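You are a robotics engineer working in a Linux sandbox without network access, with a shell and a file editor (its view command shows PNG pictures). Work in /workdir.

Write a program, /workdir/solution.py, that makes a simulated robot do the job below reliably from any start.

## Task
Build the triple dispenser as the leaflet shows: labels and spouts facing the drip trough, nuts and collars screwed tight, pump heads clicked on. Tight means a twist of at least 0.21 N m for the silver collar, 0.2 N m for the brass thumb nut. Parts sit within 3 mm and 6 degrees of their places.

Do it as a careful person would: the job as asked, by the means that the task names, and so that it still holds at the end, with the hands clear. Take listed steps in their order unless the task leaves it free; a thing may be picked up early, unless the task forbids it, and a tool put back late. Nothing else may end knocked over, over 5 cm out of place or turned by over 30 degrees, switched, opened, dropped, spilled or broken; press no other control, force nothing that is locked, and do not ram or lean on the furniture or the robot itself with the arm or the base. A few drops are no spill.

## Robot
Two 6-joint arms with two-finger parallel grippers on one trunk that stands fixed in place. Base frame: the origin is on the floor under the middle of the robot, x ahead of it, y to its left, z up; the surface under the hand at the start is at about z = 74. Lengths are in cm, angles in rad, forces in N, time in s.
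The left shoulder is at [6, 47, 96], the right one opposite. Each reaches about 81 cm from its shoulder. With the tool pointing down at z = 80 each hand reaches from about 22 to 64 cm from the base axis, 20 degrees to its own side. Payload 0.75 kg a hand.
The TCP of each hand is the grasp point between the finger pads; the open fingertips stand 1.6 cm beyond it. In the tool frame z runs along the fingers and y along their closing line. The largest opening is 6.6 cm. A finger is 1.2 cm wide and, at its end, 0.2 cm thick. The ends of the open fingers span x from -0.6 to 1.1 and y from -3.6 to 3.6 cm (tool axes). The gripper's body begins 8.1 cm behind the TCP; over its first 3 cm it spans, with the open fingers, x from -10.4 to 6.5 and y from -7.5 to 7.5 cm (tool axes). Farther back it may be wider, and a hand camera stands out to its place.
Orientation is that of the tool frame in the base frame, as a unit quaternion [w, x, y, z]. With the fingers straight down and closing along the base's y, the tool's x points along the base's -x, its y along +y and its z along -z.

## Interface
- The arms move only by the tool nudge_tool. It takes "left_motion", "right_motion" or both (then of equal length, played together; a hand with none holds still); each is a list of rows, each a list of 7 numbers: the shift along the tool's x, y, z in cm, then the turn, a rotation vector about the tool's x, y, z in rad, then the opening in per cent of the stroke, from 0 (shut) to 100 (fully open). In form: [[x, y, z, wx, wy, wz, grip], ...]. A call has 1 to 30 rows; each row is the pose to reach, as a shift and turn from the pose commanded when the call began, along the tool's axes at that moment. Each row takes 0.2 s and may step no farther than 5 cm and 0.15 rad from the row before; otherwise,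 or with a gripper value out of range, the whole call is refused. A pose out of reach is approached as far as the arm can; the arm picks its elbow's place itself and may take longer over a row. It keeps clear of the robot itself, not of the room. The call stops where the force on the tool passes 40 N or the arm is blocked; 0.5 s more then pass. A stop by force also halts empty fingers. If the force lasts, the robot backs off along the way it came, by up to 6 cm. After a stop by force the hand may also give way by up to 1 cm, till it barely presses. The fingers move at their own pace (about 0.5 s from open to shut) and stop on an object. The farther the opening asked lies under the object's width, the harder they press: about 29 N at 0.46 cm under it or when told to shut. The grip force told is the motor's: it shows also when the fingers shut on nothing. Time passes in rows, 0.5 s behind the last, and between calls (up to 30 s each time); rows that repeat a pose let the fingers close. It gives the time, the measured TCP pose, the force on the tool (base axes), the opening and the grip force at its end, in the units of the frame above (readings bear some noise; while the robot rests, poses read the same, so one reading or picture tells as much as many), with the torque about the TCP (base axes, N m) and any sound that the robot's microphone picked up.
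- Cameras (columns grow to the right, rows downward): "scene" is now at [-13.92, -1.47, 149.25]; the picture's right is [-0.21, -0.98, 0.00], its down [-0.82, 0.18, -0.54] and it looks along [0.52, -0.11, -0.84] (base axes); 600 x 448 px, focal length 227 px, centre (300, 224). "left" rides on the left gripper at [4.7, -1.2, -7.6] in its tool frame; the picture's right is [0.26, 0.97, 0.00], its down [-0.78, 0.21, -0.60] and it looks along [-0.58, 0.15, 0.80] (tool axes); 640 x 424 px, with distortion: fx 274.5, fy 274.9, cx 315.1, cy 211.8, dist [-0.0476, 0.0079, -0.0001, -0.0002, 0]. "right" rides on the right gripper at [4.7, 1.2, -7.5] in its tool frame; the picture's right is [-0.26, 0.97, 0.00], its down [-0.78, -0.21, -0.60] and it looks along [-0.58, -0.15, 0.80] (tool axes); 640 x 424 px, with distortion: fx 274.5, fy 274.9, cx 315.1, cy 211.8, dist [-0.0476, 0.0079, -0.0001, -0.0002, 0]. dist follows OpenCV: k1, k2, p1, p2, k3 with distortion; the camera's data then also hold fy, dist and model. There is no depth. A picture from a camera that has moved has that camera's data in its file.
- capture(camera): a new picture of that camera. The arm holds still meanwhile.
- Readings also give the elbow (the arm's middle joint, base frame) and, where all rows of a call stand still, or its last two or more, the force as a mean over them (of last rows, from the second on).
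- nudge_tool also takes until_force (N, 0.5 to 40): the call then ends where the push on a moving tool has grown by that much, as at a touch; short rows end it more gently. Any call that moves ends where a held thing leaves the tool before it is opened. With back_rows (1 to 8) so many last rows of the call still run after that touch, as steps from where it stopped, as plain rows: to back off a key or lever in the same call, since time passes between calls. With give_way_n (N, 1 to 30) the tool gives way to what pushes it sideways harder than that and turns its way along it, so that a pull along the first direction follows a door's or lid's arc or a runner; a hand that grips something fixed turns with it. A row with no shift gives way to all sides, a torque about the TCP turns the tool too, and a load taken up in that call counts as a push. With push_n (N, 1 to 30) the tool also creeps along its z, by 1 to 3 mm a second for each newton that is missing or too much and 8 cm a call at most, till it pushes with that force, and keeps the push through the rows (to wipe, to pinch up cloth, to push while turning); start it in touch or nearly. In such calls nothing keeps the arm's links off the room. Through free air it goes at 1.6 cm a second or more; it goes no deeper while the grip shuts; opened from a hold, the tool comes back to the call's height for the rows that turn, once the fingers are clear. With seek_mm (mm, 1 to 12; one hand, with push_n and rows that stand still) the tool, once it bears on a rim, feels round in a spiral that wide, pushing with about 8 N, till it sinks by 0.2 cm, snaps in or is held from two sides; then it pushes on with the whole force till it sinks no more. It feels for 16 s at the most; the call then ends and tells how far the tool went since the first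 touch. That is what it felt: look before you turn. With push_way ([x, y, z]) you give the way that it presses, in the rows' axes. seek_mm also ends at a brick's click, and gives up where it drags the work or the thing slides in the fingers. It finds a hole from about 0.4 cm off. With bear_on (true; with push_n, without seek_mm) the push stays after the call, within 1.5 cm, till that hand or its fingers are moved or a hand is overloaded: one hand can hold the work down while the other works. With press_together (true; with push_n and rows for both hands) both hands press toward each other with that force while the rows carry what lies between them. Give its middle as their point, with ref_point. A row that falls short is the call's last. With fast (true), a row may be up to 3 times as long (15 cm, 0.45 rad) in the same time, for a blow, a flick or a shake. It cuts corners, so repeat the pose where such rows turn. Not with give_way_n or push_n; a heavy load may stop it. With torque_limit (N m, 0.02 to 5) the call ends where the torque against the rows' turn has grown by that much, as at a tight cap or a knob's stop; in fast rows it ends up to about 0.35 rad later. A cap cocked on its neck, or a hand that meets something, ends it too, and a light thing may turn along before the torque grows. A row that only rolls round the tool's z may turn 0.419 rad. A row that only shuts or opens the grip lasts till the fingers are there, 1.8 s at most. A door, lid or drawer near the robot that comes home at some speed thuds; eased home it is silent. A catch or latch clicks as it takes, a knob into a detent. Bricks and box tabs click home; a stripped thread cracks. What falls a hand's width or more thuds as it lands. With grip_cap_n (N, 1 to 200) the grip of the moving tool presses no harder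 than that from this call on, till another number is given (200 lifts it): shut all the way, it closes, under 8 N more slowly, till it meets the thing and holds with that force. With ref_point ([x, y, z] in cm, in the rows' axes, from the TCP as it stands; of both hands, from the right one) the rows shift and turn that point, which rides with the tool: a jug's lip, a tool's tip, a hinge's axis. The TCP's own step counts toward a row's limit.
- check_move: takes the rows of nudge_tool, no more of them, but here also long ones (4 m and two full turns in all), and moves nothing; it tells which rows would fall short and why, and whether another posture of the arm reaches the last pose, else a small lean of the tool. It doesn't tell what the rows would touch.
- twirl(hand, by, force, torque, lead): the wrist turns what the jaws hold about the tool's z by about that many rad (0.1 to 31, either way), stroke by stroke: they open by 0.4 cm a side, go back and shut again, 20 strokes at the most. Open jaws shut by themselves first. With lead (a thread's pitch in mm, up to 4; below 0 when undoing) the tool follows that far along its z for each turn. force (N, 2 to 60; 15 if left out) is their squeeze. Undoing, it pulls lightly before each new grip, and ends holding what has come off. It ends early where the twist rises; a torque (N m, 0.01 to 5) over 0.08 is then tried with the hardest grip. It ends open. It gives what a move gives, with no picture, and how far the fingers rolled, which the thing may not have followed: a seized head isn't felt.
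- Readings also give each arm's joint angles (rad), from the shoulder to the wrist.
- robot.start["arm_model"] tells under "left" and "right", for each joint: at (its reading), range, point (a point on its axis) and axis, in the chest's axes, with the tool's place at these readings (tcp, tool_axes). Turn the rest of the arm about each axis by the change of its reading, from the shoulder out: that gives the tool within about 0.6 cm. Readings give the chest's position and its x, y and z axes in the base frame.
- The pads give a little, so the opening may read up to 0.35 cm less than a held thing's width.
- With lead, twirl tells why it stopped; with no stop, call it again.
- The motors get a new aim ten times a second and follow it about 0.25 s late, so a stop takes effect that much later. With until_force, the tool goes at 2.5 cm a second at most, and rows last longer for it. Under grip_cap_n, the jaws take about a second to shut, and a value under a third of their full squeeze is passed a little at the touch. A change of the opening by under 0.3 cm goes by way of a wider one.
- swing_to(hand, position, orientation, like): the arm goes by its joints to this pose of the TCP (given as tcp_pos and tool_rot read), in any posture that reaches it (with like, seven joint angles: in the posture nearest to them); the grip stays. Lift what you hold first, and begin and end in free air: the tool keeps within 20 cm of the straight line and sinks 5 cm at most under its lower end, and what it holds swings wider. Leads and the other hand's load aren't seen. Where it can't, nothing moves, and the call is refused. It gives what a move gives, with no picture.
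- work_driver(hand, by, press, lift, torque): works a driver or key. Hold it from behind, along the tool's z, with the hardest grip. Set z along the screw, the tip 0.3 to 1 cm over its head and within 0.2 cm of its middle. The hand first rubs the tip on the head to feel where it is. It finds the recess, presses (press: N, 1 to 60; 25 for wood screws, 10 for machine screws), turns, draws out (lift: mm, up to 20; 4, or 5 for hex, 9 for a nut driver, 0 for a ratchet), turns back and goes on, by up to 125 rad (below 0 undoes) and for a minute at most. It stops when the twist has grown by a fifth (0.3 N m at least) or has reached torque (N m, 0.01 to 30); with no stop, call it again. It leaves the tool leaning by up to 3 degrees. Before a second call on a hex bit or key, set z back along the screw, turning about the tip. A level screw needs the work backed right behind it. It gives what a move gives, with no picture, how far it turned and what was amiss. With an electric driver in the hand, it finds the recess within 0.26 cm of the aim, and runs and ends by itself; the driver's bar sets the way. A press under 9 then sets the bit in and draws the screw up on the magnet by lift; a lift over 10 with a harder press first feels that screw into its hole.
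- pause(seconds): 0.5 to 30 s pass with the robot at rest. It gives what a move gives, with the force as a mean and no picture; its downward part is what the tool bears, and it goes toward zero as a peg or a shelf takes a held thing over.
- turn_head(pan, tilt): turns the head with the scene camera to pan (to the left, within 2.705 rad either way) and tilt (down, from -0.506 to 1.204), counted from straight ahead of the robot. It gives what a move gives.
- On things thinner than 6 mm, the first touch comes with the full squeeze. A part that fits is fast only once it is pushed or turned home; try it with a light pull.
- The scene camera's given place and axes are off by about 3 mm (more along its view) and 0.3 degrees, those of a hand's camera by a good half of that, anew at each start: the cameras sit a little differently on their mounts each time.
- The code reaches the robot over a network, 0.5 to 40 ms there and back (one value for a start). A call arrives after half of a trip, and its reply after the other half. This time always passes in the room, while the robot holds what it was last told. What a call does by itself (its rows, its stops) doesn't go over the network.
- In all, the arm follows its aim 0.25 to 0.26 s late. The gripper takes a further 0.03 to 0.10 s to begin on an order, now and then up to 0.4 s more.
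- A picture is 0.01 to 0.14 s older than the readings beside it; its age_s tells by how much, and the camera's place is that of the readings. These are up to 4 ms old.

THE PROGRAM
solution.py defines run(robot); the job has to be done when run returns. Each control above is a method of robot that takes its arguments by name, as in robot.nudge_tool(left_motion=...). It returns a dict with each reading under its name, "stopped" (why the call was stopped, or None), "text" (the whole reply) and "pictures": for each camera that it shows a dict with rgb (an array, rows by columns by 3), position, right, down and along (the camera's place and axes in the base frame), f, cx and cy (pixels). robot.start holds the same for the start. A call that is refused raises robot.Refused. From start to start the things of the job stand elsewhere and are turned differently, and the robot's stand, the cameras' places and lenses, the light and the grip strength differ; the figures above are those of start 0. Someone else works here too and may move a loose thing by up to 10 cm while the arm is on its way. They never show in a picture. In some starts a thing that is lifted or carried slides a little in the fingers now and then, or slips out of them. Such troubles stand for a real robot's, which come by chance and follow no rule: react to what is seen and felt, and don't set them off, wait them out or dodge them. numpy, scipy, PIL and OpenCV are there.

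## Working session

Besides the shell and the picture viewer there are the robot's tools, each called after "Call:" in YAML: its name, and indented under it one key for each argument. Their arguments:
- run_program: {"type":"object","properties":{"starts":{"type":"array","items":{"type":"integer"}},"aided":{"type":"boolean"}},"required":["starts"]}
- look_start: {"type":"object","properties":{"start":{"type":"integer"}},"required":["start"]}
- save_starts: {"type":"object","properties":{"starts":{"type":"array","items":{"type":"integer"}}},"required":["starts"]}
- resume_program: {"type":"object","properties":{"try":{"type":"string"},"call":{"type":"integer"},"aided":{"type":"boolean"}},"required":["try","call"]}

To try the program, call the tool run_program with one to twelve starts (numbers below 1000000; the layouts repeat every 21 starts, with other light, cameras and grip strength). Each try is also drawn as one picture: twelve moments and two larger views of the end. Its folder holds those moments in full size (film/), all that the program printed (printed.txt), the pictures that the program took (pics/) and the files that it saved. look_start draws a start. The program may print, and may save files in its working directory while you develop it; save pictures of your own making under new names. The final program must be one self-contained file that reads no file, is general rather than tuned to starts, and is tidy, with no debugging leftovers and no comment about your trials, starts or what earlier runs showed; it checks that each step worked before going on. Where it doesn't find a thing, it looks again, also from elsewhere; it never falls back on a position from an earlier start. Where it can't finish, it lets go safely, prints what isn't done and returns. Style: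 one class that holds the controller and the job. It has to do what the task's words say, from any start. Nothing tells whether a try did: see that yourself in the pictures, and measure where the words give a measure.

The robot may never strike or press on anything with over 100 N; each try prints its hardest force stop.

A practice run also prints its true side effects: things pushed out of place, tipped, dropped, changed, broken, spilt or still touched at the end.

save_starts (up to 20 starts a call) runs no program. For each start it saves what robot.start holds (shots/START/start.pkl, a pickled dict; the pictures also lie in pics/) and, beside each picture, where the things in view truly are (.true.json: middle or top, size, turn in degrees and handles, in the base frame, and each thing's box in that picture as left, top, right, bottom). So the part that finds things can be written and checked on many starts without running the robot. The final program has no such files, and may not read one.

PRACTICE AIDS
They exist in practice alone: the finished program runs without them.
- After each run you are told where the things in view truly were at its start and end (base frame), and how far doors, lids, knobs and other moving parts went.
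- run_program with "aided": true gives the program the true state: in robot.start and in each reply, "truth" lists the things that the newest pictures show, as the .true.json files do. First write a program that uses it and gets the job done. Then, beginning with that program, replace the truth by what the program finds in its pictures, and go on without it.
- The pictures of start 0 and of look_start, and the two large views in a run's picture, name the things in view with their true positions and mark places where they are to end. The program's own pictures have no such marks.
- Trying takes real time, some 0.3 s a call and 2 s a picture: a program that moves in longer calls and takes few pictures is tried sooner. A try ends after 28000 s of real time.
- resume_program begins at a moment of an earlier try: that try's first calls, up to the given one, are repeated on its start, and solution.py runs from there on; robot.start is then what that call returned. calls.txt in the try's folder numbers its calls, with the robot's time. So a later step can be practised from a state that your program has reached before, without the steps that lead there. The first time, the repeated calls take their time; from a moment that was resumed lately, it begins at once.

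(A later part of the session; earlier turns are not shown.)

```bash
cd /workdir; cat src/j_see.py; cat src/i_ctrl.py
```

```text
    # -------------------------------------------------------------- looking

    @staticmethod
    def eyeing(hand, spot, distance, pitch, yaw):
        """The tool pose from which a hand's camera has a spot in the free part of its picture, and the camera's place."""
        eye = np.array([4.72, -1.24 * side_of(hand), -7.58])
        rot = pitched(0, 0, 0, pitch, yaw)[:3, :3]
        T = pose(spot - rot @ (eye + distance * np.array([-0.28, 0.08 * side_of(hand), 0.957])), rot)
        return T, apply(T, eye)

    def free_hands(self):
        return [hand for hand in HANDS if self.world.load(hand) is None]

    def viewpoint(self, spot, distance, normals=(UP,), part=None):
        """A hand and a tool pose whose camera has a free view of a spot, from the side of one of the normals."""
        options = []
        for hand in self.free_hands():
            for yaw in np.radians(np.arange(-180, 180, 20)):
                for pitch in np.radians(np.arange(-20, 41, 15)):
                    T, eye = self.eyeing(hand, spot, distance, pitch, yaw)
                    facing = max(normal @ (eye - spot) / distance for normal in normals)
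                    if facing > 0.3:
                        cost = 4 * (1 - facing) + strain(hand, T, 59.5)
                        options.append((cost, (cost, hand, T, eye)))

        def cost_of(option):
            cost, hand, T, eye = option
            line = spot + np.outer(np.linspace(0.12, 1, 25), eye - spot)
            hidden = Room(self.world, hand, [part]).distance(line, table=False).min() < 0.8
            return cost + 3 * hidden if np.min(Room(self.world, hand).clearance([T], OPEN)) > 2.5 else np.inf

        chosen = cheapest(options, cost_of)[1]
        return None if chosen is None else chosen[1:3]

    def watch(self, hand, spot, busy):
        """Sets a hand's camera on a spot from the side, clear of the other hand at its pose busy."""
        room, self.watching = Room(self.world, hand, extra=[(SWEPT, busy)]), None
        options = [(0.12 * (distance - 30) + 3 * abs(pitch - 0.8) + 1.5 * abs(yaw - 1.05),
                    self.eyeing(hand, spot, distance, pitch, -side_of(hand) * yaw)[0])
                   for distance in (30, 34, 38, 43) for pitch in (0.8, 0.6, 0.4) for yaw in (1.05, 1.3, 0.8, 1.9)]
        now = self.world.tool(hand)
        options += [(cost - 0.8, now) for cost, T in options if norm(gap(now, T) * (1, 1, 1, 25, 25, 25)) < 7.5]
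        for _, T in sorted(options, key=lambda option: option[0]):
            if (T is now or strain(hand, T, 59.5) < 1.5) and np.min(room.clearance([T], OPEN)) > 2.9:
                if T is not now:
                    if self.route(hand, T)[0] > 0:
                        continue
                    self.grip[hand] = 100.0
                    self.travel(hand, T)
                self.watching = hand
                return

    def look_from(self, hand, T):
        self.grip[hand] = 100.0
        self.travel(hand, T)
        return self.capture(hand)

    def survey(self):
        """Finds the table and the rack, learns the errors of both arms, and gives views of the whole table."""
        world = self.world
        for hand in HANDS:
            self.anchor(hand)
            self.follow(hand, [parked(hand)], 3.6)
            world.learn_mount(self.robot.capture(camera=hand)["pictures"][hand], hand)
        self.take(self.robot.turn_head(pan=0.0, tilt=0.9))
        scene = self.capture("scene")
        world.table = table_outline(scene)
        for name, area in (("rack", WHOLE_TABLE), ("leaflet", (60, 92, -35, 35))):
            found = Search(world, [scene], area).find(KINDS[name])
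            if not found:
                raise Trouble(f"the {name} is not to be seen")
            world.add(KINDS[name], found[0][1])
        rack, views = world.parts[0], [scene]
        self.rack = rack
        world.observe(scene, world.parts)
        for hand in HANDS:
            side = side_of(hand)
            view = self.look_from(hand, pitched(world.place(rack)[0, 3] - 9, 15 * side, 103, 0.0, -0.26 * side))
            world.observe(view, [rack], world.register(view, [rack], 0.13))
            views += [view] + self.sweep(hand, world.parts)
        return views

    def sweep(self, hand, parts, shift=0.0):
        """Views from all over one hand's half of the table."""
        views, side = [], side_of(hand)
        for x, y, pitch in SWEEP:
            views.append(self.look_from(hand, pitched(x, (y + shift) * side, 103, pitch, -0.26 * side)))
            self.world.observe(views[-1], parts, self.world.register(views[-1], parts))
        return views

    def take_stock(self, views):
        """Adds the things that the views show and that are still missing; gives the names of those not found."""
        world = self.world
        for stock in STOCK:
            for view in views:
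                world.aim(view)
            search = Search(world, views)
            for name in stock:
                missing = stock[name] - len(world.named(name))
                rest = pose(1.4 * UP * (name == "bar"))
                for score, T in search.find(KINDS[name], missing, [rest])[:missing] if missing else ():
                    if score < 1:
                        break
                    new = [world.add(KINDS[name], T)]
                    if name == "stand":
                        new += [world.add(KINDS["pump"], T @ pose((x, 0, STAND - FLANGE)), new[0], SEATED) for x in HOLES]
                    if name == "bar":
                        new.append(world.add(KINDS["rest"], T @ inv(rest)))
                    for part in new:
                        search.leave_out(part.shape, world.place(part))
            for view in views:
                world.observe(view, world.parts, world.register(view, world.parts) if stock is STOCK[0] else ())
        for view in views:
            world.aim(view)
            world.read_labels(view)
        return [name for stock in STOCK for name in stock if len(world.named(name)) < stock[name]]

    def jolt(self, part, share=1.0):
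        """Allows for a load's slide and swing between the pads, and for its spin where they hold it by something round."""
        T = self.world.place(part) @ pose(part.grip.spot)
        self.world.loosen(part, share * np.array([0.08, 0.01, 0.14, 0.004, 0.04, 0.004]), pose(T[:3, 3], self.world.tool(part.parent)[:3, :3]))
        self.world.loosen(part, (0, 0, 0, 0, 0, share * 0.08 * (len(part.grip.ways) > 2)), T)

    def look(self, hand, part=None):
        """Fits what a hand's camera shows, loads included; tells whether a part is where it is thought to be."""
        world = self.world
        view = self.view = self.capture(hand)
        held = [thing for thing in world.parts if thing.parent in HANDS]
        family = [] if part is None else world.family(part)
        standing_parts = [thing for thing in world.parts if thing not in held + self.lost]
        hints = dict(world.register(view, standing_parts, 0.025))
        there = True
        if part is not None:
            T = hints.get(part, world.place(part))
            seems = T @ inv(world.place(part))
            edges = [outline(view, kin.shape, seems @ world.place(kin), world.blockers(view, kin)) for kin in family]
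            score, at = slide(view, part.kind, T, 1.0, 0.12, [np.concatenate(column) for column in zip(*edges)])
            there = score > 0.35
            for kin in family:
                hints[kin] = at @ inv(world.place(part)) @ world.place(kin)
        for thing in held:
            self.jolt(thing, 0.08)
            score, seems = world.probe(view, thing)
            if score > 0.3:
                hints[thing] = seems
        parts = [thing for thing in standing_parts + held if there or thing not in family]
        found = world.observe(view, parts, [hint for hint in hints.items() if hint[0] in parts])
        least = 0.2 if part is not None and part.kind.fall_of(world.place(part)) else 0.3
        return there and (part is None or max(found.get(kin, (0,))[0] for kin in family) > least)

    def check(self, hand, part):
        """Makes sure with a hand's camera that a part is where it is thought to be."""
        if not self.look(hand, part):
            self.lose(part)
            raise Trouble(f"the {part.name} is not where it should be")

    def views_of(self, part, T, distances):
        """Views of a lost part at T, from above and then from the side, or into an end if it lies."""
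        world, views, spot = self.world, [], apply(T, part.shape.middle)
        others = [thing for thing in world.parts if thing not in world.family(part)]
        ways = [T[:3, 2], -T[:3, 2]] if abs(T[2, 2]) < 0.9 else [np.array([0, -np.sign(spot[1]), 0])]
        for distance, normals in zip(distances, ([UP], [0.85 * UP + 0.53 * way for way in ways])):
            where = self.viewpoint(spot, distance, normals, part)
            if where is not None:
                views.append(self.look_from(*where))
                world.observe(views[-1], others, world.register(views[-1], others, 0.025))
        return views

    def sightings(self, part, views, spot=None, reach=0.0):
        """Likely (score, pose) of a lost part around a spot or anywhere, best first."""
        area = WHOLE_TABLE if spot is None else (spot[0] - reach, spot[0] + reach, spot[1] - reach, spot[1] + reach)
        rests = [pose()] + [pose(1.4 * UP)] * (part.name == "bar") + [fall.rest for fall in part.kind.falls if part.dropped]
        return Search(self.world, views, area, self.world.family(part)).find(part.kind, 1, rests)

    def seek(self, part):
        """Finds a lost part again: where it should be, then nearby, then all over the table."""
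        world, spot = self.world, self.world.place(part)[:3, 3]
        others, size = [thing for thing in world.parts if thing not in world.family(part)], part.kind.size
        views = self.views_of(part, world.place(part), (34, 28))
        score, T = Search(world, views, without=world.family(part)).confirm(part.kind, world.place(part), 0.12)
        if score > 0.55 and (part.parent is not None or not part.dropped):
            return self.regain(part, T, part.parent, views)
        for hand in [None] + sorted(self.free_hands(), key=lambda hand: -side_of(hand) * spot[1]):
            if hand is not None:
                views += self.sweep(hand, others)
            for score, T in self.sightings(part, views, None if hand else spot, 13 + size)[:2]:
                closer = self.views_of(part, T, [14 + 1.5 * size] * 2) if score > 0.25 and (score < 1 or part.dropped) else []
                if closer:
                    score, T = (self.sightings(part, closer, apply(T, part.shape.middle), 5 + size) + [(0, T)])[0]
                if score > (1 if not closer else 0.7 if T[2, 2] > 0.9 else 0.5):
                    return self.regain(part, T, None, views + closer)
        part.dropped = bool(part.kind.falls)
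        raise Trouble(f"the {part.name} is not to be found")

    def regain(self, part, T, parent, views):
        world = self.world
        world.put(part, T, parent, FALLEN if part.kind.fall_of(T) else STANDING)
        self.lost.remove(part)
        part.dropped = False
        with world.looking_back():
            world.observe(views[-1], [thing for thing in world.parts if thing not in self.lost])
        if parent is None:
            part.faces[:] = 0
            for view in views:
                world.read_labels(view)

    def label_known(self, bottle):
        """Looks at a bottle's sides till the label's is known, and makes that side its front."""
        world = self.world
        for looks in range(3):
            first, second = np.sort(bottle.faces)[:1:-1]
            if (first > 0.4 and first > second + 0.4) or (first > -0.2 and second < -0.3):
                side = int(bottle.faces.argmax())
                bottle.local, bottle.faces = spins(bottle.local, 4)[side], np.array([3.0, -1, -1, -1])
                return True
            T = world.place(bottle)
            normals = [-side[:3, 1] for side, seen in zip(spins(T, 4), bottle.faces) if seen > min(-0.3, second - 0.01)]
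            where = self.viewpoint(apply(T, (0, 0, 4.5)), 22 + 4 * looks, normals, bottle)
            if where is None or looks == 2:
                return False
            self.grip[where[0]] = 100.0
            self.travel(*where)
            self.check(where[0], bottle)
            world.read_labels(self.view)


# ------------------------------------------------------------------ the controller and the job

class Trouble(Exception):
    """A step did not work."""


def pitched(x, y, z, pitch=0.0, yaw=0.0):
    """A tool pose with the fingers down, pitched forward and then turned."""
    return pose((x, y, z), turn((0, 0, yaw)) @ turn((0, -pitch, 0)) @ DOWN)


def parked(hand):
    return pitched(27, 51 * side_of(hand), 106, 0.0, -0.26 * side_of(hand))


SWEEP = ((27, 18, -0.1), (50, 21, 0.0), (52, 43, 0.0), (39, 45, -0.1), (27, 43, -0.1))
SMALLEST = np.array([0.0015, 0.003, 0.003, 0.0012, 0.0012, 0.002])
AIMS = ((0, 0, 0), (0, 0, 0), (0, 0, 1), (0, 0, -1), (1, 0, 0), (-1, 0, 0), (0, 1, 0), (0, -1, 0))
TOUCH, ROLL, TIGHT = 4.5, 2.75, (0.27, 0.22)


class Builder:
    """Moves the arms, keeps track of the parts and builds the dispenser."""

    def __init__(self, robot):
        self.robot, self.world = robot, World()
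        self.aim, self.grip, self.view = {}, {hand: 100.0 for hand in HANDS}, None
        self.learned = {hand: np.zeros((2, 6)) for hand in HANDS}
        self.ways = {hand: np.zeros(6) for hand in HANDS}
        self.adrift, self.lost, self.snapped = set(HANDS), [], False
        self.rack = self.stand_at = self.watching = None
        self.take(robot.start)

    # -------------------------------------------------------------- talking to the robot

    def take(self, reply):
        for hand in HANDS:
            self.world.note(hand, Reading(hand, reply))
        return self.listen(reply)

    def listen(self, reply):
        """Keeps track of whether the last click was that of a part snapping on, not off."""
        sounds = re.findall("snap|pop", "".join(re.findall("^heard.*", reply.get("text", ""), re.MULTILINE)))
        self.snapped = sounds[-1] == "snap" if sounds else self.snapped
        return reply

    def joints(self, hand):
        return self.world.readings[hand].joints

    def command(self, hand, q, way):
        """The command that brings to q joints that move this way (+1, -1) or rest (0)."""
        steady, friction = lag_of(q)
        forth, back = self.learned[hand]
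        return np.clip(q + steady + (forth + back) / 2 + way * np.maximum(friction + (forth - back) / 2, 0), *STOPS)

    def anchor(self, hand):
        """Makes the commanded pose exactly known again, in free air."""
        self.ways[hand] = np.zeros(6)
        q = self.command(hand, self.joints(hand), 0)
        T = tool_at(hand, q)
        like = np.insert(q * (-1, 1, 1, -1, 1, -1) if hand == "left" else q, 2, 0.0)
        try:
            self.take(self.robot.swing_to(hand=hand, position=T[:3, 3].tolist(), like=like.tolist(),
                                          orientation=np.roll(Rotation.from_matrix(T[:3, :3]).as_quat(), 1).tolist()))
            self.aim[hand] = T
            self.adrift.discard(hand)
        except self.robot.Refused:
            self.aim.setdefault(hand, self.world.readings[hand].pose)

    def send(self, hand, steps, **options):
        """Plays steps from the commanded pose; notices a lost load and a stop that was not asked for."""
        rows = [[*map(float, step), self.grip[hand]] for step in steps]
        aims = [self.aim[hand] @ pose(step[:3], turn(step[3:])) for step in [np.zeros(6)] + list(steps)]
        reply = self.take(self.robot.nudge_tool(**{hand + "_motion": rows}, **options))
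        stopped, part, q = reply["stopped"] or "", self.world.load(hand), self.joints(hand)
        self.aim[hand] = aims[-1]
        if stopped:
            self.adrift.add(hand)
            self.ways[hand] = np.zeros(6)
            self.aim[hand] = nearest_on(aims, tool_at(hand, q)) if "row's line" in stopped else tool_at(hand, q + lag_of(q)[0])
        if part is not None and ("left the tool" in stopped or self.world.readings[hand].width < part.grip.width - 0.55):
            self.lose(part)
            raise Trouble(f"the {part.name} slipped from the fingers")
        if stopped and not options:
            raise Trouble(f"the {hand} arm was {stopped}")
        return reply

    def play(self, hand, aims, **options):
        """Commands the poses one after the other, with more rows where a step is too long."""
        poses, last = [], self.aim[hand]
        for T in aims:
            step = gap(last, T)
            count = int(max(norm(step[:3]) / 4.8, norm(step[3:]) / 0.14)) + 1
            poses += [stepped(last, step * (k + 1) / count) for k in range(count)]
            last = T
        for first in range(0, len(poses), 30):
            back = inv(self.aim[hand])
            reply = self.send(hand, [gap(np.eye(4), back @ T) for T in poses[first:first + 30]], **options)
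            if reply["stopped"]:
                break
        return reply

    def roll(self, hand, to, pace=0.41, **options):
        """Turns the last joint alone toward an angle, by pace a row."""
        angle = np.clip(to - self.joints(hand)[5], -29.9 * pace, 29.9 * pace)
        angles = np.linspace(0, angle, int(abs(angle) / pace) + 2)[1:]
        return self.send(hand, np.outer(angles, np.eye(6)[5]), **options)["stopped"] or ""

    def relax(self, hand):
        """Takes the push off the tool where it stands."""
        self.ways[hand] = np.zeros(6)
        self.drive(hand, [self.joints(hand)], False, until_force=38)

    def set_grip(self, hand, width, force=200):
        self.grip[hand] = float(np.clip(100 * width / OPEN, 0, 100))
        self.play(hand, [self.aim[hand]] * 3, grip_cap_n=force)
        return self.world.readings[hand].width

    def capture(self, camera):
        return self.world.view(self.listen(self.robot.capture(camera=camera))["pictures"][camera], camera)

    def lose(self, part):
        """Notes that a part has to be sought; a lost load is first thought to be under the hand."""
        world = self.world
        part = part.parent if part.parent in world.named("stand") else part
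        T, seat = world.place(part), part.seat
        if part.parent in HANDS or part.kind.fall_of(T):
            part.dropped = bool(part.kind.falls)
        if part.parent in HANDS:
            if seat is not None and norm(gap(T, self.seat_of(seat))[:2]) < 0.6:
                world.put(part, self.goal_for(part, self.seat_of(seat), seat.thread) @ part.local, seat.parent)
            elif norm(gap(T, part.origin[0])[:2]) < 1.0:
                world.put(part, *part.origin)
            else:
                world.put(part, standing(*apply(T, part.shape.middle)[:2], yaw_of(T)))
        if part not in self.lost:
            self.lost.append(part)

    # -------------------------------------------------------------- moving

    def drive(self, hand, targets, learn=True, **options):
        """Takes the joints through the targets, leading each by its sag and friction."""
        q, aims, ways = self.joints(hand), [], np.sign(self.ways[hand]) / 2
        for target in targets:
            moves = np.abs(target - q) > SMALLEST
            ways = np.where(moves, np.sign(target - q), ways)
            q = np.where(moves, target, q)
            aims.append(tool_at(hand, self.command(hand, q, ways)))
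        self.ways[hand] = ways
        reply = self.play(hand, aims, **options)
        if learn and not reply["stopped"] and self.world.readings[hand].force[2] < TOUCH:
            short = q - self.joints(hand)
            if np.abs(short).max() > 0.025:
                self.adrift.add(hand)
            else:
                short = np.clip(short, -0.01, 0.01) * (0.4, 0.5, 0.5, 0.25, 0.25, 0.25)
                self.learned[hand] = np.clip(self.learned[hand] + short * [ways == 1, ways == -1], -0.015, 0.015)
        return reply

    def follow(self, hand, tools, speed, learn=True, **options):
        """Moves the tool through true poses, easing in and out; speed in cm a row."""
        reads = [self.world.readings[hand].pose] + [self.world.as_read(hand, T) for T in tools]
        steps = [gap(a, b) for a, b in zip(reads, reads[1:])]
        marks = np.r_[0, np.cumsum([max(norm(s[:3]), 30 * norm(s[3:]), 1e-6) for s in steps])]
        ramp_rows = 3 if speed > 1 else 1
        count = int(np.ceil(marks[-1] / speed)) + ramp_rows - 1
        pace = np.minimum(np.minimum(np.arange(1, count + 1), np.arange(count, 0, -1) * 0.7) / ramp_rows, 1)
        targets = []
        for at in np.cumsum(pace) / pace.sum() * marks[-1]:
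            k = min(np.searchsorted(marks, at - 1e-9) - 1, len(steps) - 1)
            T = stepped(reads[k], steps[k] * (at - marks[k]) / (marks[k + 1] - marks[k]))
            targets.append(joints_for(hand, within_reach(hand, T)))
        return self.drive(hand, targets, learn, **options)

    def route(self, hand, goal):
        """The lowest way to a true pose that keeps clear of everything, and how much room it lacks."""
        part = self.world.load(hand)
        load = None if part is None else apply(part.local, part.shape.skin)
        width = max(self.world.readings[hand].width, self.grip[hand] * OPEN / 100)
        room, best = Room(self.world, hand), (np.inf, None)
        arm = Room(self.world, hand, self.world.parts + [BODY], self.world.arm(other(hand)))
        for tools in routes(hand, within_reach(hand, self.world.tool(hand)), goal):
            free = np.minimum(*room.clearance(tools, width, load))
            steps = np.arange(len(tools))
            wanted = np.minimum(np.minimum(free[0] - 0.2 + 0.5 * steps, free[-1] - 0.2 + 0.5 * steps[::-1]), 2.3)
            apart = np.minimum(*arm.clearance(tools, width, load, False))
            lack = max((wanted - free).max(), 4 * (min(apart[0] - 0.2, 2.8) - apart.min()))
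            best = min(best, (lack, tools), key=lambda option: option[0])
            if lack <= 0:
                break
        return best

    def travel(self, hand, goal):
        """Takes the tool to a true pose; the other arm is parked if it is in the way."""
        if hand in self.adrift:
            self.anchor(hand)
        if hand == self.watching:
            self.watching = None
        lack, tools = self.route(hand, goal)
        if lack > 0 and side_of(hand) * self.world.tool(other(hand))[1, 3] > -44:
            self.park(other(hand))
            lack, tools = self.route(hand, goal)
        if lack > 1.5:
            raise Trouble(f"the {hand} arm has no free way")
        self.follow(hand, tools[1:], 3.6)
        if hand in self.adrift:
            self.anchor(hand)
            self.follow(hand, [goal], 1.0)
        if self.world.load(hand) is not None:
            self.jolt(self.world.load(hand))

    def park(self, hand):
        self.watching = None
        lack, tools = self.route(hand, parked(hand))
        if lack > 3:
            raise Trouble(f"the {hand} arm has no free way back")
        self.follow(hand, tools[1:], 3.6)

    def rise(self, hand, height=HOVER, speed=0.8):
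        """Lifts the tool straight up."""
        now = self.world.tool(hand)
        self.follow(hand, [shifted(now, UP * up) for up in np.linspace(0, height, 5)[1:]], speed)

    def guard(self, hand):
        """A change of the force that the joints' friction does not reach in the arm's posture."""
        return float(np.interp(self.joints(hand)[2] - CRANK, (0.6, 1.6), (25, 14)))

    def sink(self, hand, tools, speed, press=0.0, learn=True):
        """Moves through true poses; tells whether the tool came to bear on something, and then eases off."""
        stopped = self.follow(hand, tools, speed, learn, until_force=min(self.guard(hand) + press, 38))["stopped"]
        touched = bool(stopped) or self.world.readings[hand].force[2] > TOUCH
        if touched:
            self.relax(hand)
        return touched

    def trim(self, hand, goal, point, within=0.07):
        """Brings a point of the tool over its place at the goal pose, and turns the tool right, by the wrist."""
        for _ in range(4):
            now, q = self.world.tool(hand), self.joints(hand)
            miss = np.r_[(apply(goal, point) - apply(now, point))[:2], gap(now, goal)[5]]
            if norm(miss[:2]) < within and abs(miss[2]) < max(0.007, within / 12):
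                break
            change = np.linalg.solve(jacobian(hand, q, apply(tool_at(hand, q), point))[[0, 1, 5], 3:], miss)
            change = np.r_[0, 0, 0, np.clip(change, -0.05, 0.05)]
            run_up = -0.008 * np.sign(change) * (np.abs(change) > SMALLEST) * (np.abs(change) < 0.007)
            self.drive(hand, [q + run_up] * 2 * bool(run_up.any()) + [q + change])

    def settle(self, hand, goal, point, within=0.07):
        """Brings the tool to a goal close by, exactly over it and about at its height."""
        for _ in range(3):
            miss = gap(self.world.tool(hand), goal)
            if abs(miss[2]) < 0.2 and norm(miss[3:5]) < 0.025 and norm(miss[:2]) < 0.4:
                break
            if hand in self.adrift:
                self.anchor(hand)
            if self.sink(hand, [goal], 0.4):
                goal = shifted(goal, 0.12 * UP)
                self.rise(hand, 0.3, 0.4)
                self.trim(hand, goal, point, within)
        self.trim(hand, goal, point, within)
```

```bash
cd /workdir; cat src/h_plan.py; cat devlib.py; cat exp/dev.py; cat lr.py
```

```text
# ------------------------------------------------------------------ planning

REACH, HOVER = 60.1, 3.5
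BODY = (Shape().filler(-30, 19.3, -60, 60, 60, 83.6)
        .round(6, 47, 11.5, 80, 89).round(6, 47, 7, 89, 102).round(6, -47, 11.5, 80, 89).round(6, -47, 7, 89, 102))


@lru_cache(64)
def gripper_balls(width):
    """The gripper as balls (x, y, z, radius) in the tool's frame."""
    finger = [(1.8, y, -4.5, 1.1) for y in (1.3, 2.1)]
    for d in (0.14, 0.7, 1.4, 2.2, 3.1, 4.2, 5.5, 7.0):
        r = 0.12 + 0.163 * d
        finger += [(x, 0.098 * d + r, TIP - d, r) for x in np.linspace(r - 0.17 - 0.357 * d, 0.8 + 0.205 * d - r, 3)]
    finger = np.array(finger) + (0, width / 2, 0, 0)
    rail = [(x, y, -8.8, 1.5) for x in (-0.8, 0.8) for y in np.linspace(-6.4, 6.4, 7)]
    camera = [(5.3, y, z, 1.35) for y in (-2.3, 0, 2.3) for z in (-8.4, -11)]
    housing = [(x, y, -10.9, 1.6) for x in (-9.4, -6.5, -3.5) for y in (-1.2, 1.2)] + [(-8.5, 0, -12.5, 2.6)]
    wrist = [(0, 0, z, 4) for z in (-13, -17, -21)]
    return np.vstack([finger, finger * (1, -1, 1, 1), rail, camera, housing, wrist])


class Room:
    """What stands in the way of one arm."""

    def __init__(self, world, hand, without=(), extra=()):
        self.hand = hand
        self.things = [(part.shape, inv(world.place(part))) for part in world.parts
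                       if part not in without and part.parent not in HANDS]
        self.things += [(shape, inv(T)) for shape, T in extra] + [(BODY, np.eye(4))] * (hand is not None and BODY not in without)

    def distance(self, points, radii=0.0, table=True, enough=3.0):
        """How far the balls are from the nearest thing, up to enough."""
        radii = np.broadcast_to(radii, len(points))
        out = np.minimum(points[:, 2] - radii - TABLE if table else np.full(len(points), enough), enough)
        for shape, back in self.things:
            local = apply(back, points)
            near = np.flatnonzero(np.maximum(shape.box[0] - local, local - shape.box[1]).max(1) < radii + enough)
            if len(near):
                out[near] = np.minimum(out[near], shape.distance(local[near]) - radii[near])
        return out

    def clearance(self, tools, width, load=None, table=True):
        """For each tool pose the room around the fingertips or the load, and around the rest of the arm."""
        balls = gripper_balls(width)
        if load is not None:
            balls = np.vstack([balls, np.c_[load, np.zeros(len(load))]])
        is_tip = np.r_[(balls[:, 2] > -1.0) | (balls[:, 3] == 0), [False] * 4]
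        points = []
        for T in tools:
            q = joints_for(self.hand, T)
            fore = turn((0, 0, q[0])) @ turn((0, q[1] + q[2], 0))[:, 2]
            points += [apply(T, balls[:, :3]), wrist_of(T) - np.outer((5, 10, 15, 20), fore)]
        radii = np.tile(np.r_[balls[:, 3], [4] * 4], len(tools))
        room = self.distance(np.vstack(points), radii, table).reshape(len(tools), -1)
        return room[:, is_tip].min(1), room[:, ~is_tip].min(1)


def strain(hand, T, limit=REACH):
    """How awkward a tool pose is for the arm; infinite where it is not reached."""
    q = posture(hand, T)
    span = norm(wrist_of(T) - SHOULDER[hand])
    if q is None or span > limit:
        return np.inf
    return 0.12 * max(span - 57.5, 0) ** 2 + 2 * max(0.6 - q[4], 0) + 0.5 * max(abs(q[5]) - 2.2, 0) + 0.1 * np.abs(q[[3, 5]]).sum()


def routes(hand, start, goal):
    """Ways from one tool pose to another, the lowest first: up, across and down."""
    relative = Rotation.from_matrix(goal[:3, :3] @ start[:3, :3].T).as_quat()
    twist = wrap(2 * np.arctan2(relative[2], relative[3]))
    rest = turn_of(turn((0, 0, -twist)) @ goal[:3, :3] @ start[:3, :3].T)
    begin, end = wrist_of(start), wrist_of(goal)

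    def raised(wrist, level):
        out = np.r_[wrist[:2], max(wrist[2], level)] - SHOULDER[hand]
        out[:2] *= min(1, np.sqrt(max(norm(wrist - SHOULDER[hand]), 59.7) ** 2 - out[2] ** 2) / norm(out[:2]))
        return out + SHOULDER[hand]

    for level in (0, *np.arange(min(begin[2], end[2]) + 3, 138, 3.0)):
        for spin in (twist, twist - np.sign(twist + 1e-9) * 2 * np.pi):
            keys = np.array([begin, raised(begin, level), raised(end, level), end])
            lengths = np.linalg.norm(np.diff(keys, axis=0), axis=1) + 1e-6
            lengths[1] = max(lengths[1], 25 * (abs(spin) + norm(rest)))
            marks = np.r_[0, np.cumsum(lengths)]
            tools, last = [], None
            for at in np.linspace(0, marks[-1], 2 + int(marks[-1] / 1.6)):
                share = np.clip((at - marks[1]) / lengths[1], 0, 1)
                rot = turn((0, 0, share * spin)) @ turn(share * rest) @ start[:3, :3]
                T = pose(np.array([np.interp(at, marks, keys[:, k]) for k in range(3)]) + HAND * rot[:, 2], rot)
                q = joints_for(hand, T)
                if q is None or q[4] < 0.12 or abs(q[5]) > 3.02 or (last is not None and np.abs(q - last).max() > 0.6):
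                    break
                tools.append(T)
                last = q
            else:
                yield tools
                break


def pitch_cost(pitch):
    return (pitch / 25) ** 2 + abs(pitch) / 40


def reach_cost(hand, points):
    """For each point the least cost of pitching the tool so that it gets there."""
    pitch = np.arange(0, 57, 7)[:, None]
    off = points - SHOULDER[hand]
    span = np.hypot(np.hypot(*off[:, :2].T) - HAND * np.sin(np.radians(pitch)), off[:, 2] + HAND * np.cos(np.radians(pitch)))
    return np.where(span > REACH, np.inf, pitch_cost(pitch) + 0.12 * np.maximum(span - 57.5, 0) ** 2).min(0)


class Hold:
    """One hand's grasp of a part: the grip, and the tool's pose in the part's frame, as it lies and once lifted."""

    def __init__(self, hand, grip, tool, lifted, pitch=0, lean=0):
        self.hand, self.grip, self.tool, self.lifted, self.pitch = hand, grip, tool, lifted, abs(pitch)
        self.cost = grip.cost + pitch_cost(pitch) + 20 * abs(lean)


@cache
def holds_of(kind, firm=CARRYING, fall=None):
    return [Hold(hand, grip, grip.tool(way, np.radians(pitch), lean), grip.tool(way, np.radians(pitch)), pitch, lean)
            for grip in (fall or kind).grips if grip.firm >= firm
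            for way in grip.ways for lean in grip.leans for hand in HANDS for pitch in range(-grip.steepest, grip.steepest + 1, 7)]


class Seat:
    """A part's place on another part.

    catches are the heights over it at which the part may catch on its way down. A part with a thread
    of some pitch comes to rest at the height where that begins.
    """

    def __init__(self, parent, spot, catches, thread=0.0, pitch=0.0, clicks=False):
        self.parent, self.spot, self.local, self.catches, self.failures = parent, spot, pose(spot), catches, 0
        self.thread, self.pitch, self.clicks = thread, pitch, clicks


class Station:
    """Where a part is picked up or set down: poses of which any will do, and the straight rise over them."""

    def __init__(self, world, part, poses, rise=HOVER, picking=False):
        self.part, self.poses, self.rise, self.picking = part, np.array(poses), rise, picking
        self.rooms = {hand: Room(world, hand, world.family(part)) for hand in HANDS}
        self.known = {}

    def tool(self, hold):
        return hold.tool if self.picking else hold.lifted

    def bounds(self, hold):
        """For each pose a lower bound of the hold's cost, from the reach alone."""
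        wrists = self.poses[:, :3, :3] @ wrist_of(self.tool(hold)) + self.poses[:, :3, 3] - SHOULDER[hold.hand]
        span = np.maximum(np.linalg.norm(wrists, axis=1), np.linalg.norm(wrists + self.rise * UP, axis=1))
        level = self.poses[:, 2, :3] @ self.tool(hold)[:3, 2] > -0.53
        return np.where((span > REACH) | level, np.inf, 0.12 * np.maximum(span - 57.5, 0) ** 2)

    def best(self, hold):
        """The hold's least cost here, and the pose that has it."""
        if hold not in self.known:
            tools = self.poses @ self.tool(hold)
            strains = [strain(hold.hand, T) if bound < np.inf else bound for T, bound in zip(tools, self.bounds(hold))]
            self.known[hold] = cheapest(zip(strains, self.poses), lambda T: self.cost(hold, T))
        return self.known[hold]

    def cost(self, hold, T):
        tools = [shifted(T @ self.tool(hold), UP * up) for up in np.linspace(0, self.rise, 3)]
        cost = max(strain(hold.hand, tool) for tool in tools)
        if cost == np.inf or abs(joints_for(hold.hand, tools[0])[5] - joints_for(hold.hand, tools[2])[5]) > 1:
            return np.inf
        opening = hold.grip.opening if self.picking else hold.grip.loose
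        balls = gripper_balls(opening)
        low = apply(tools[0], balls[:, :3])[:, 2] - balls[:, 3] - TABLE
        is_body = balls[:, 2] < -1.0
        own = self.part.shape.distance(apply(hold.tool, balls[is_body, :3])) - balls[is_body, 3]
        if low[is_body].min() < 0.3 or own.min() < -0.05:
            return np.inf
        tips, body = (room.min() for room in self.rooms[hold.hand].clearance(tools, opening, table=False))
        if tips < -0.02 or body < 0.3:
            return np.inf
        high = wrist_of(tools[0]) + UP * max(TABLE + 16 - T[2, 3], 0) * (not self.picking)
        cost += 0.8 * max(norm(high - SHOULDER[hold.hand]) - 60, 0)
        return cost + 0.5 * max(1.5 - min(body, low[is_body].min()), 0) ** 2 + 2 * max(0.25 - tips, 0)


def cheapest(options, cost):
    """The least cost and its option; options are (lower bound of the cost, option)."""
    best, chosen = np.inf, None
    for bound, option in sorted(options, key=lambda o: o[0]):
        if bound >= best - 0.05:
            break
        value = cost(option)
        if value < best:
            best, chosen = value, option
    return best, chosen


def best_hold(holds, stations, limit=np.inf):
    """The least cost of a hold that serves at all the stations, and that hold."""
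    def cost(hold):
        total = hold.cost
        for station in stations:
            total += station.best(hold)[0] if total < np.inf else 0
        return total

    bounds = [hold.cost + sum(station.bounds(hold).min() for station in stations) for hold in holds]
    return cheapest([option for option in zip(bounds, holds) if option[0] < limit], cost)


def free_spots(world, part, keep_out=()):
    """Poses on the table at which a part could be put by, and how much room each leaves around it."""
    x, y = np.meshgrid(np.arange(10.0, 85), np.arange(-75.0, 76), indexing="ij")
    room = Room(world, None, world.family(part), keep_out)
    free = room.distance(np.c_[x.ravel(), y.ravel(), np.full(x.size, TABLE + 1)], table=False, enough=9).reshape(x.shape)
    free = np.minimum(free, world.from_edge(np.stack([x, y], -1)) - 0.9)
    spots = np.mgrid[25:65:2.5, -58:59:2.5].reshape(2, -1).T
    corners = part.shape.corners.reshape(-1, 3)
    if part.kind.alike == 2:
        yaws, margin = np.arange(8) * np.pi / 8, corners[:, 1].max()
        spine = np.outer(np.linspace(-1, 1, 13), (corners[:, 0].max() - margin / 2, 0, 0))
    else:
        yaws, margin, spine = [0.0], np.hypot(*corners[:, :2].T).max(), np.zeros((1, 3))
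    out = []
    for yaw in yaws:
        cells = spots[:, None] + apply(standing(0, 0, yaw), spine)[:, :2] - (x[0, 0], y[0, 0])
        around = ndimage.map_coordinates(free, cells.transpose(2, 0, 1), order=1).min(1) - margin
        out += [(standing(*spot, yaw), left) for spot, left in zip(spots, around) if left > 1.5]
    return out


def roomy_spots(world, part):
    """Poses, at all turns, on a few free spots with much room that lie near a part and are easily reached."""
    def cost(entry):
        T, left = entry
        return 0.05 * norm(gap(world.place(part), T)[:2]) + 0.12 * abs(T[0, 3] - 45) + 0.04 * abs(abs(T[1, 3]) - 28) - min(left, 6)

    chosen = []
    for T, _ in sorted(free_spots(world, part), key=cost):
        if len(chosen) < 8 and all(norm(gap(T, other) * (1, 1, 0, 0, 0, 8)) > 6 for other in chosen):
            chosen.append(T)
    return [T for spot in chosen for T in spins(spot, 2 if part.kind.alike == 2 else 12)]
import pickle,json,sys,glob
_src=''.join(open(f).read() for f in sorted(glob.glob('/workdir/'+__import__('os').environ.get('SRC','src')+'/[a-z]_*.py')))
exec(compile(_src,'/workdir/v/all.py','exec'))
open('/workdir/v/all.py','w').write(_src)
def f1(v,n=1): return '['+' '.join(f'{x:.{n}f}' for x in np.ravel(v))+']'
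def restore(S):
    b=Builder.__new__(Builder);W=b.world=World();W.mean,W.cov,W.table=S['mean'].copy(),S['cov'].copy(),S['table'];W.creams=dict(S.get('creams',{}))
    for name,slot,par,local,faces,fitted,grip in S['parts']:
        p=Part(KINDS[name],slot);p.local,p.faces,p.fitted=local.copy(),faces.copy(),fitted;p.grip=None if grip is None else [*p.kind.grips,*(g for f in getattr(p.kind,"falls",()) for g in f.grips)][grip];p.parent=par;W.parts.append(p)
    for p in W.parts:
        if isinstance(p.parent,int): p.parent=W.parts[p.parent]
    for h,d in S['rd'].items():
        r=Reading.__new__(Reading);r.__dict__.update(d);W.readings[h]=r
    b.aim,b.grip,b.learned=dict(S['aim']),dict(S['grip']),S['learned'];b.lost=[W.parts[i] for i in S.get('lost',[])];b.rack=W.parts[0] if W.parts else None
    b.adrift=set();b.ways={h:np.zeros(6) for h in HANDS};b.watching=None;b.snapped=False;b.view=None
    return b
def shot(run,k):
    D=pickle.load(open(f'/workdir/runs/{run}/shot{k}.pkl','rb'));b=restore(D['state']);pic={**D['pic'],'rgb':cv2.imdecode(D['pic']['rgb'],1)}
    b.capture=lambda cam:b.world.view(pic,cam);return b,D['h'],pic,D
def overlay(W,v,scale=1):
    im=cv2.resize(np.ascontiguousarray(v.rgb[...,::-1]),None,fx=scale,fy=scale,interpolation=cv2.INTER_CUBIC)
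    for p in W.parts:
        px=outline(v,p.shape,W.place(p))[1]
        if len(px): px=outline(v,p.shape,W.place(p),W.blockers(v,p))[1]
        for x,y in ((px+.5)*scale-.5).round().astype(int): im[y:y+1+(scale>2),x:x+1+(scale>2)]=(0,255,0) if p.parent in HANDS else (0,0,255)
    return im
def set_joints(W,h,q):
    r=Reading.__new__(Reading);r.__dict__.update(vars(W.readings[h]));r.joints=q;r.pose=tool_at(h,q);W.note(h,r)
import resource,pickle,time,os,traceback,re
NAME={'dispenser rack':'rack','shampoo bottle':'shampoo','white pump':'pump','conditioner bottle':'conditioner','body wash bottle':'body wash','spacer sleeve':'sleeve','lock bar':'bar','drip trough':'trough','drip grid':'grid','silver collar':'collar','black pump head':'head','brass thumb nut':'nut'}
cv2.setNumThreads(1)
def f1(v,n=1): return '['+' '.join(f'{x:.{n}f}' for x in np.ravel(v))+']'
def all_grips(k): return [*k.grips,*(g for f in k.falls for g in f.grips)]
class Spy:
    def __init__(s,robot,owner): s.r=robot;s.o=owner;s.start=robot.start;s.n=0;s.clock=0;s.truth=None;s.Refused=robot.Refused;s.seen=set()
    def __getattr__(s,k):
        f=getattr(s.r,k)
        def g(**a):
            s.n+=1;r=f(**a);s.clock=r.get('clock',s.clock);s.truth=r.get('truth',s.truth) if k=='capture' else s.truth;s.reply=r
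            t=r.get('text','');h='left' if 'left_motion' in a else 'right'
            snd=[l for l in t.splitlines() if l.startswith('heard')]
            opt={x:y for x,y in a.items() if 'motion' not in x}
            if k=='nudge_tool' and (r.get('stopped') or snd or 'torque_limit' in a or 'seek_mm' in a):
                st=r.get('stopped') or '';key=re.sub(r'[\d.]+','',st)
                if key in s.seen: st=re.sub(r'stopped in row (\d+) \(\w+ hand\): (.{0,18}).*',r'r\1 \2',st)
                s.seen.add(key)
                s.o.say('     !',*[f'{x[:3]}={y}' for x,y in opt.items()],f"/{len(a[h+'_motion'])}",st,*snd,'F',f1(r[h+'_ft_force'],0),f"M{r[h+'_wrist_torque'][2]:.2f}")
            elif k!='nudge_tool' and (r.get('stopped') or snd): s.o.say('     !',k,r.get('stopped'),*snd)
            for l in t.splitlines():
                key=re.sub(r'[\d.-]+','',l)[:40]
                if not l.startswith(('left_','right_','chest','head','clock','stopped in','heard')) and key not in s.seen and k!='capture': s.seen.add(key);s.o.say('  NEW',k,l[:200])
            if k=='twirl' or a.get('seek_mm'): s.o.say('  TEXT',[l for l in t.splitlines() if not l.startswith(('left_','right_','chest','head','clock'))])
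            return r
        return g
class Dev(Builder):
    def __init__(s,robot):
        s.f=open('log.txt','w');s.plays=[];s.k=0;s.step='';s.short=[];s.shots=[]
        super().__init__(robot);s.robot=Spy(robot,s)
    def say(s,*a): print(f'{s.robot.clock:5.0f} c{s.robot.n}',*a,file=s.f,flush=True)
    def state(s):
        W=s.world;ix=lambda p:W.parts.index(p) if isinstance(p,Part) else p
        return dict(creams=W.creams,mean=W.mean,cov=W.cov,table=W.table,parts=[(p.name,p.slot,ix(p.parent),p.local,p.faces,p.fitted,p.grip and all_grips(p.kind).index(p.grip)) for p in W.parts],aim=s.aim,grip=s.grip,learned=s.learned,rd={h:vars(r) for h,r in W.readings.items()},n=s.robot.n,lost=[ix(p) for p in s.lost])
    def play(s,hand,aims,**o):
        a0,q0=s.aim[hand],s.joints(hand);r=super().play(hand,aims,**o);h=s.world.load(hand)
        s.plays.append(dict(adrift=hand in s.adrift,h=hand,n=s.robot.n,t=s.robot.clock,a0=joints_for(hand,a0),q0=q0,aims=[joints_for(hand,T) for T in aims],q=s.joints(hand),stop=r['stopped'],load=h and h.name,step=s.step,f=s.world.readings[hand].force,o=o,fn=[x.name for x in traceback.extract_stack()[-8:-1]]));return r
    def mark(s,name):
        pickle.dump(s.plays,open('plays.pkl','wb'))
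        pickle.dump(s.state(),open(f'state{s.robot.n}.pkl','wb'));s.say('==',name)
    def true_of(s,p):
        T=s.world.place(p);c=[]
        for t in s.robot.truth or []:
            if NAME.get(t['name'])==p.name:
                X=standing(*t['centre'][:2],np.radians(t['yaw']),t['foot_top_z'][0])@pose((0,1.7*(p.name=='head'),0));c.append((norm(gap(T,X)[:3]),X))
        c=[x for x in c if x[0]<4 or len(s.world.named(p.name))==1]
        return min(c,key=lambda a:a[0])[1] if c else None
    def err(s,p):
        X=s.true_of(p)
        if X is None: return '-'
        T=s.world.place(p);return f1((T-X)[:3,3],2)+(f'{np.degrees(wrap(yaw_of(T)-yaw_of(X),2*np.pi/p.kind.alike)):.0f}' if p.kind.alike else '')
    def capture(s,camera):
        r=s.robot.capture(camera=camera);s.k+=1;s.pic=r['pictures'][camera]
        if os.path.exists('/workdir/KEEP'): pickle.dump(dict(h=camera,pic={**s.pic,'rgb':cv2.imencode('.png',s.pic['rgb'])[1]},truth=r.get('truth'),state=s.state()),open(f'shot{s.k}.pkl','wb'))
        s.listen(r);return s.world.view(s.pic,camera)
    def overlay(s,v,text):
        W=s.world;im=np.ascontiguousarray(v.rgb[...,::-1])
        for p in W.parts:
            px=outline(v,p.shape,W.place(p))[1]
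            if len(px): px=outline(v,p.shape,W.place(p),W.blockers(v,p))[1]
            for x,y in px.round().astype(int): im[y,x]=(0,255,0) if p.parent in HANDS else (0,0,255)
        cv2.putText(im,f'{s.k} {text}',(4,418),0,.6,(0,255,255),2);cv2.imwrite(f'o{s.k:03}.jpg',im,[1,92])
    def look(s,hand,part=None):
        ok=super().look(hand,part);W=s.world;h=W.load(hand) or W.load(other(hand));p=h or part;seat=getattr(s,'seat',None)
        s.say(f'   #{s.k}',hand[0],'' if ok else 'NOT SEEN',p and p.name,p and s.err(p),*(['rack',s.err(s.rack)] if s.robot.truth else []),*([s.off(h,seat)] if h and seat else []),*([f'h {s.height(s.thing,seat):.2f}'] if s.step.startswith('screw') else []))
        s.overlay(s.view,f'{s.step}');return ok
    def grasp(s,part,hold,source,*a):
        s.seat=None;s.step='grasp '+part.name;s.say('grasp',part.name,hold.hand,hold.pitch,all_grips(part.kind).index(hold.grip),f'{hold.cost:.1f}',f1(s.world.place(part)[:3,3]));super().grasp(part,hold,source,*a);s.say('  in',f1(apply(part.local,part.grip.spot),2))
    def set_grip(s,hand,w,*a):
        r=super().set_grip(hand,w,*a)
        if w==0: s.say('  width',r,s.robot.reply[hand+'_gripper_force'])
        return r
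    def set_down(s,part,poses): s.step='down '+part.name;super().set_down(part,poses);s.say('down',part.name,f1(s.world.place(part)[:3,3]));s.short.append('>'+part.name[:2])
    def off(s,part,seat): T=s.world.place(part);g=gap(s.goal_for(part,s.seat_of(seat))@part.local,T);return f1(g[:3],2)+f1(np.degrees(g[3:]))
    def insert(s,part,seat): s.seat=seat;s.step='insert '+part.name;super().insert(part,seat)
    def screw(s,part,seat): s.seat=seat;s.thing=part;s.step='screw '+part.name;s.mark(s.step);super().screw(part,seat)
    def roll(s,hand,to,*a,**o):
        q=s.joints(hand)[5];T=s.world.tool(hand);r=super().roll(hand,to,*a,**o)
        if o: s.say(f'  rolled {s.joints(hand)[5]-q:.2f} sum {s.thing.turned+s.joints(hand)[5]-q:.1f} in',f1(apply(inv(T),s.world.place(s.thing)[:3,3]),2),'>',f1(apply(inv(s.world.tool(hand)),s.world.place(s.thing)[:3,3]),2),'w',s.world.readings[hand].width)
        return r
    def anchor(s,hand): super().anchor(hand);s.anchors=getattr(s,'anchors',0)+1
    def relax(s,hand): s.F=s.world.readings[hand].force;super().relax(hand)
    def lower(s,part,T,height,*a,**o):
        r=super().lower(part,T,height,*a,**o);F=s.world.readings[part.parent].force;s.say(f'  lower {height:.2f}',s.off(part,s.seat) if s.seat else f'{s.world.place(part)[2,3]-T[2,3]:.2f}','F',f1(F,0),*(['TOUCH',f1(s.F,0)] if r else []));return r
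    def wiggle(s,part,seat,*a): super().wiggle(part,seat,*a);s.say('  wiggle',*a,s.off(part,seat));s.short.append('~')
    def peck(s,part,seat,*a): r=super().peck(part,seat,*a);s.say('  peck',r);s.short.append('^');return r
    def click(s,part,seat): s.say('press',part.name);s.short.append('!');super().click(part,seat)
    def align(s,part,seat,*a): s.say('aim',f1(seat.local[:3,3]-seat.spot,2),f'{np.degrees(yaw_of(seat.local)):.1f}');super().align(part,seat,*a)
    def seek(s,part,*a): s.mark('seek '+part.name);s.short.append('seek:'+part.name);super().seek(part,*a);s.say('  found',f1(s.world.place(part)[:3,3]),s.err(part))
    def right(s,part): s.mark('right '+part.name);s.short.append('right:'+part.name);super().right(part)
    def sightings(s,part,*a):
        r=super().sightings(part,*a);s.say(f'  #{s.k} sightings',*[f'{c:.2f}@{f1(apply(T,part.shape.middle)[:2])}t{np.degrees(np.arccos(np.clip(T[2,2],-1,1))):.0f}' for c,T in r[:3]]);return r
    def label_known(s,b): f=f1(b.faces);k=super().label_known(b);s.say('label',b.name,f,k);return k
    def watch(s,hand,*a): super().watch(hand,*a);s.watching or s.say('NO WITNESS')
    def recover(s,t): s.say('TROUBLE',t);s.short.append(f'<{t}>');super().recover(t)
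    def fit(s,part,seat): s.mark('fit '+part.name);super().fit(part,seat);s.short.append(part.name[0])
    def drag(s,p,lane): s.mark('drag to '+f1(lane[-1][:2,3]));super().drag(p,lane);s.say('dragged',f1(s.world.place(p)[:2,3]),f'{np.degrees(yaw_of(s.world.place(p))):.0f}');s.short.append('D')
    def assemble(s):
        s.mark('assemble');pickle.dump([(p.name,s.world.place(p),p.faces) for p in s.world.parts]+[('table',s.world.table,0)],open('world.pkl','wb'));super().assemble()
def guarded(b,f):
    t=time.time()
    try: f()
    except Trouble as e: b.short.append(f'FAIL {e}');b.say('FAIL',e)
    except Exception: b.short.append(traceback.format_exc()[-500:]);b.say(traceback.format_exc())
    b.mark('end');print(*b.short,f'| anchors {b.anchors} real {time.time()-t:.0f} cpu {time.process_time():.0f} MB {resource.getrusage(0).ru_maxrss//1024}')
def run(robot):
    b=Dev(robot);guarded(b,b.work)
import sys,re,numpy as np
# lr.py run t0 t1 [grep-out] : log with part error relative to the rack's
run,a,b=sys.argv[1],float(sys.argv[2]),float(sys.argv[3]);out=sys.argv[4] if len(sys.argv)>4 else 'zzz'
for l in open(f'/workdir/runs/{run}/log.txt'):
    m=re.match(r'\s*(\d+) c\d+\s+(.*)',l)
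    if not m or not a<=int(m[1])<=b or re.search(out,l): continue
    s=m[2];k=re.search(r'(\[[^\]]*\])(-?\d*) rack (\[[^\]]*\])(-?\d*)',s)
    if k and not s.split()[2]=='rack':
        v=np.array(k[1][1:-1].split(),float)-np.array(k[3][1:-1].split(),float);s=s[:k.start()]+'e['+' '.join(f'{x:.2f}' for x in v)+']'+k[2]+s[k.end():]
    else: s=re.sub(r' rack (\[[^\]]*\]-?\d*|-)( |$)',' ',s[::-1].replace('','',0)[::-1],count=1) if s.count('rack')>1 else s
    s=re.sub(r'\b0\.','.',s);s=re.sub(' +',' ',s).replace('-.00','0').replace('.00','0').replace('-0 ','0 ').replace('-0]','0]')
    print(m[1],s[:140])
```

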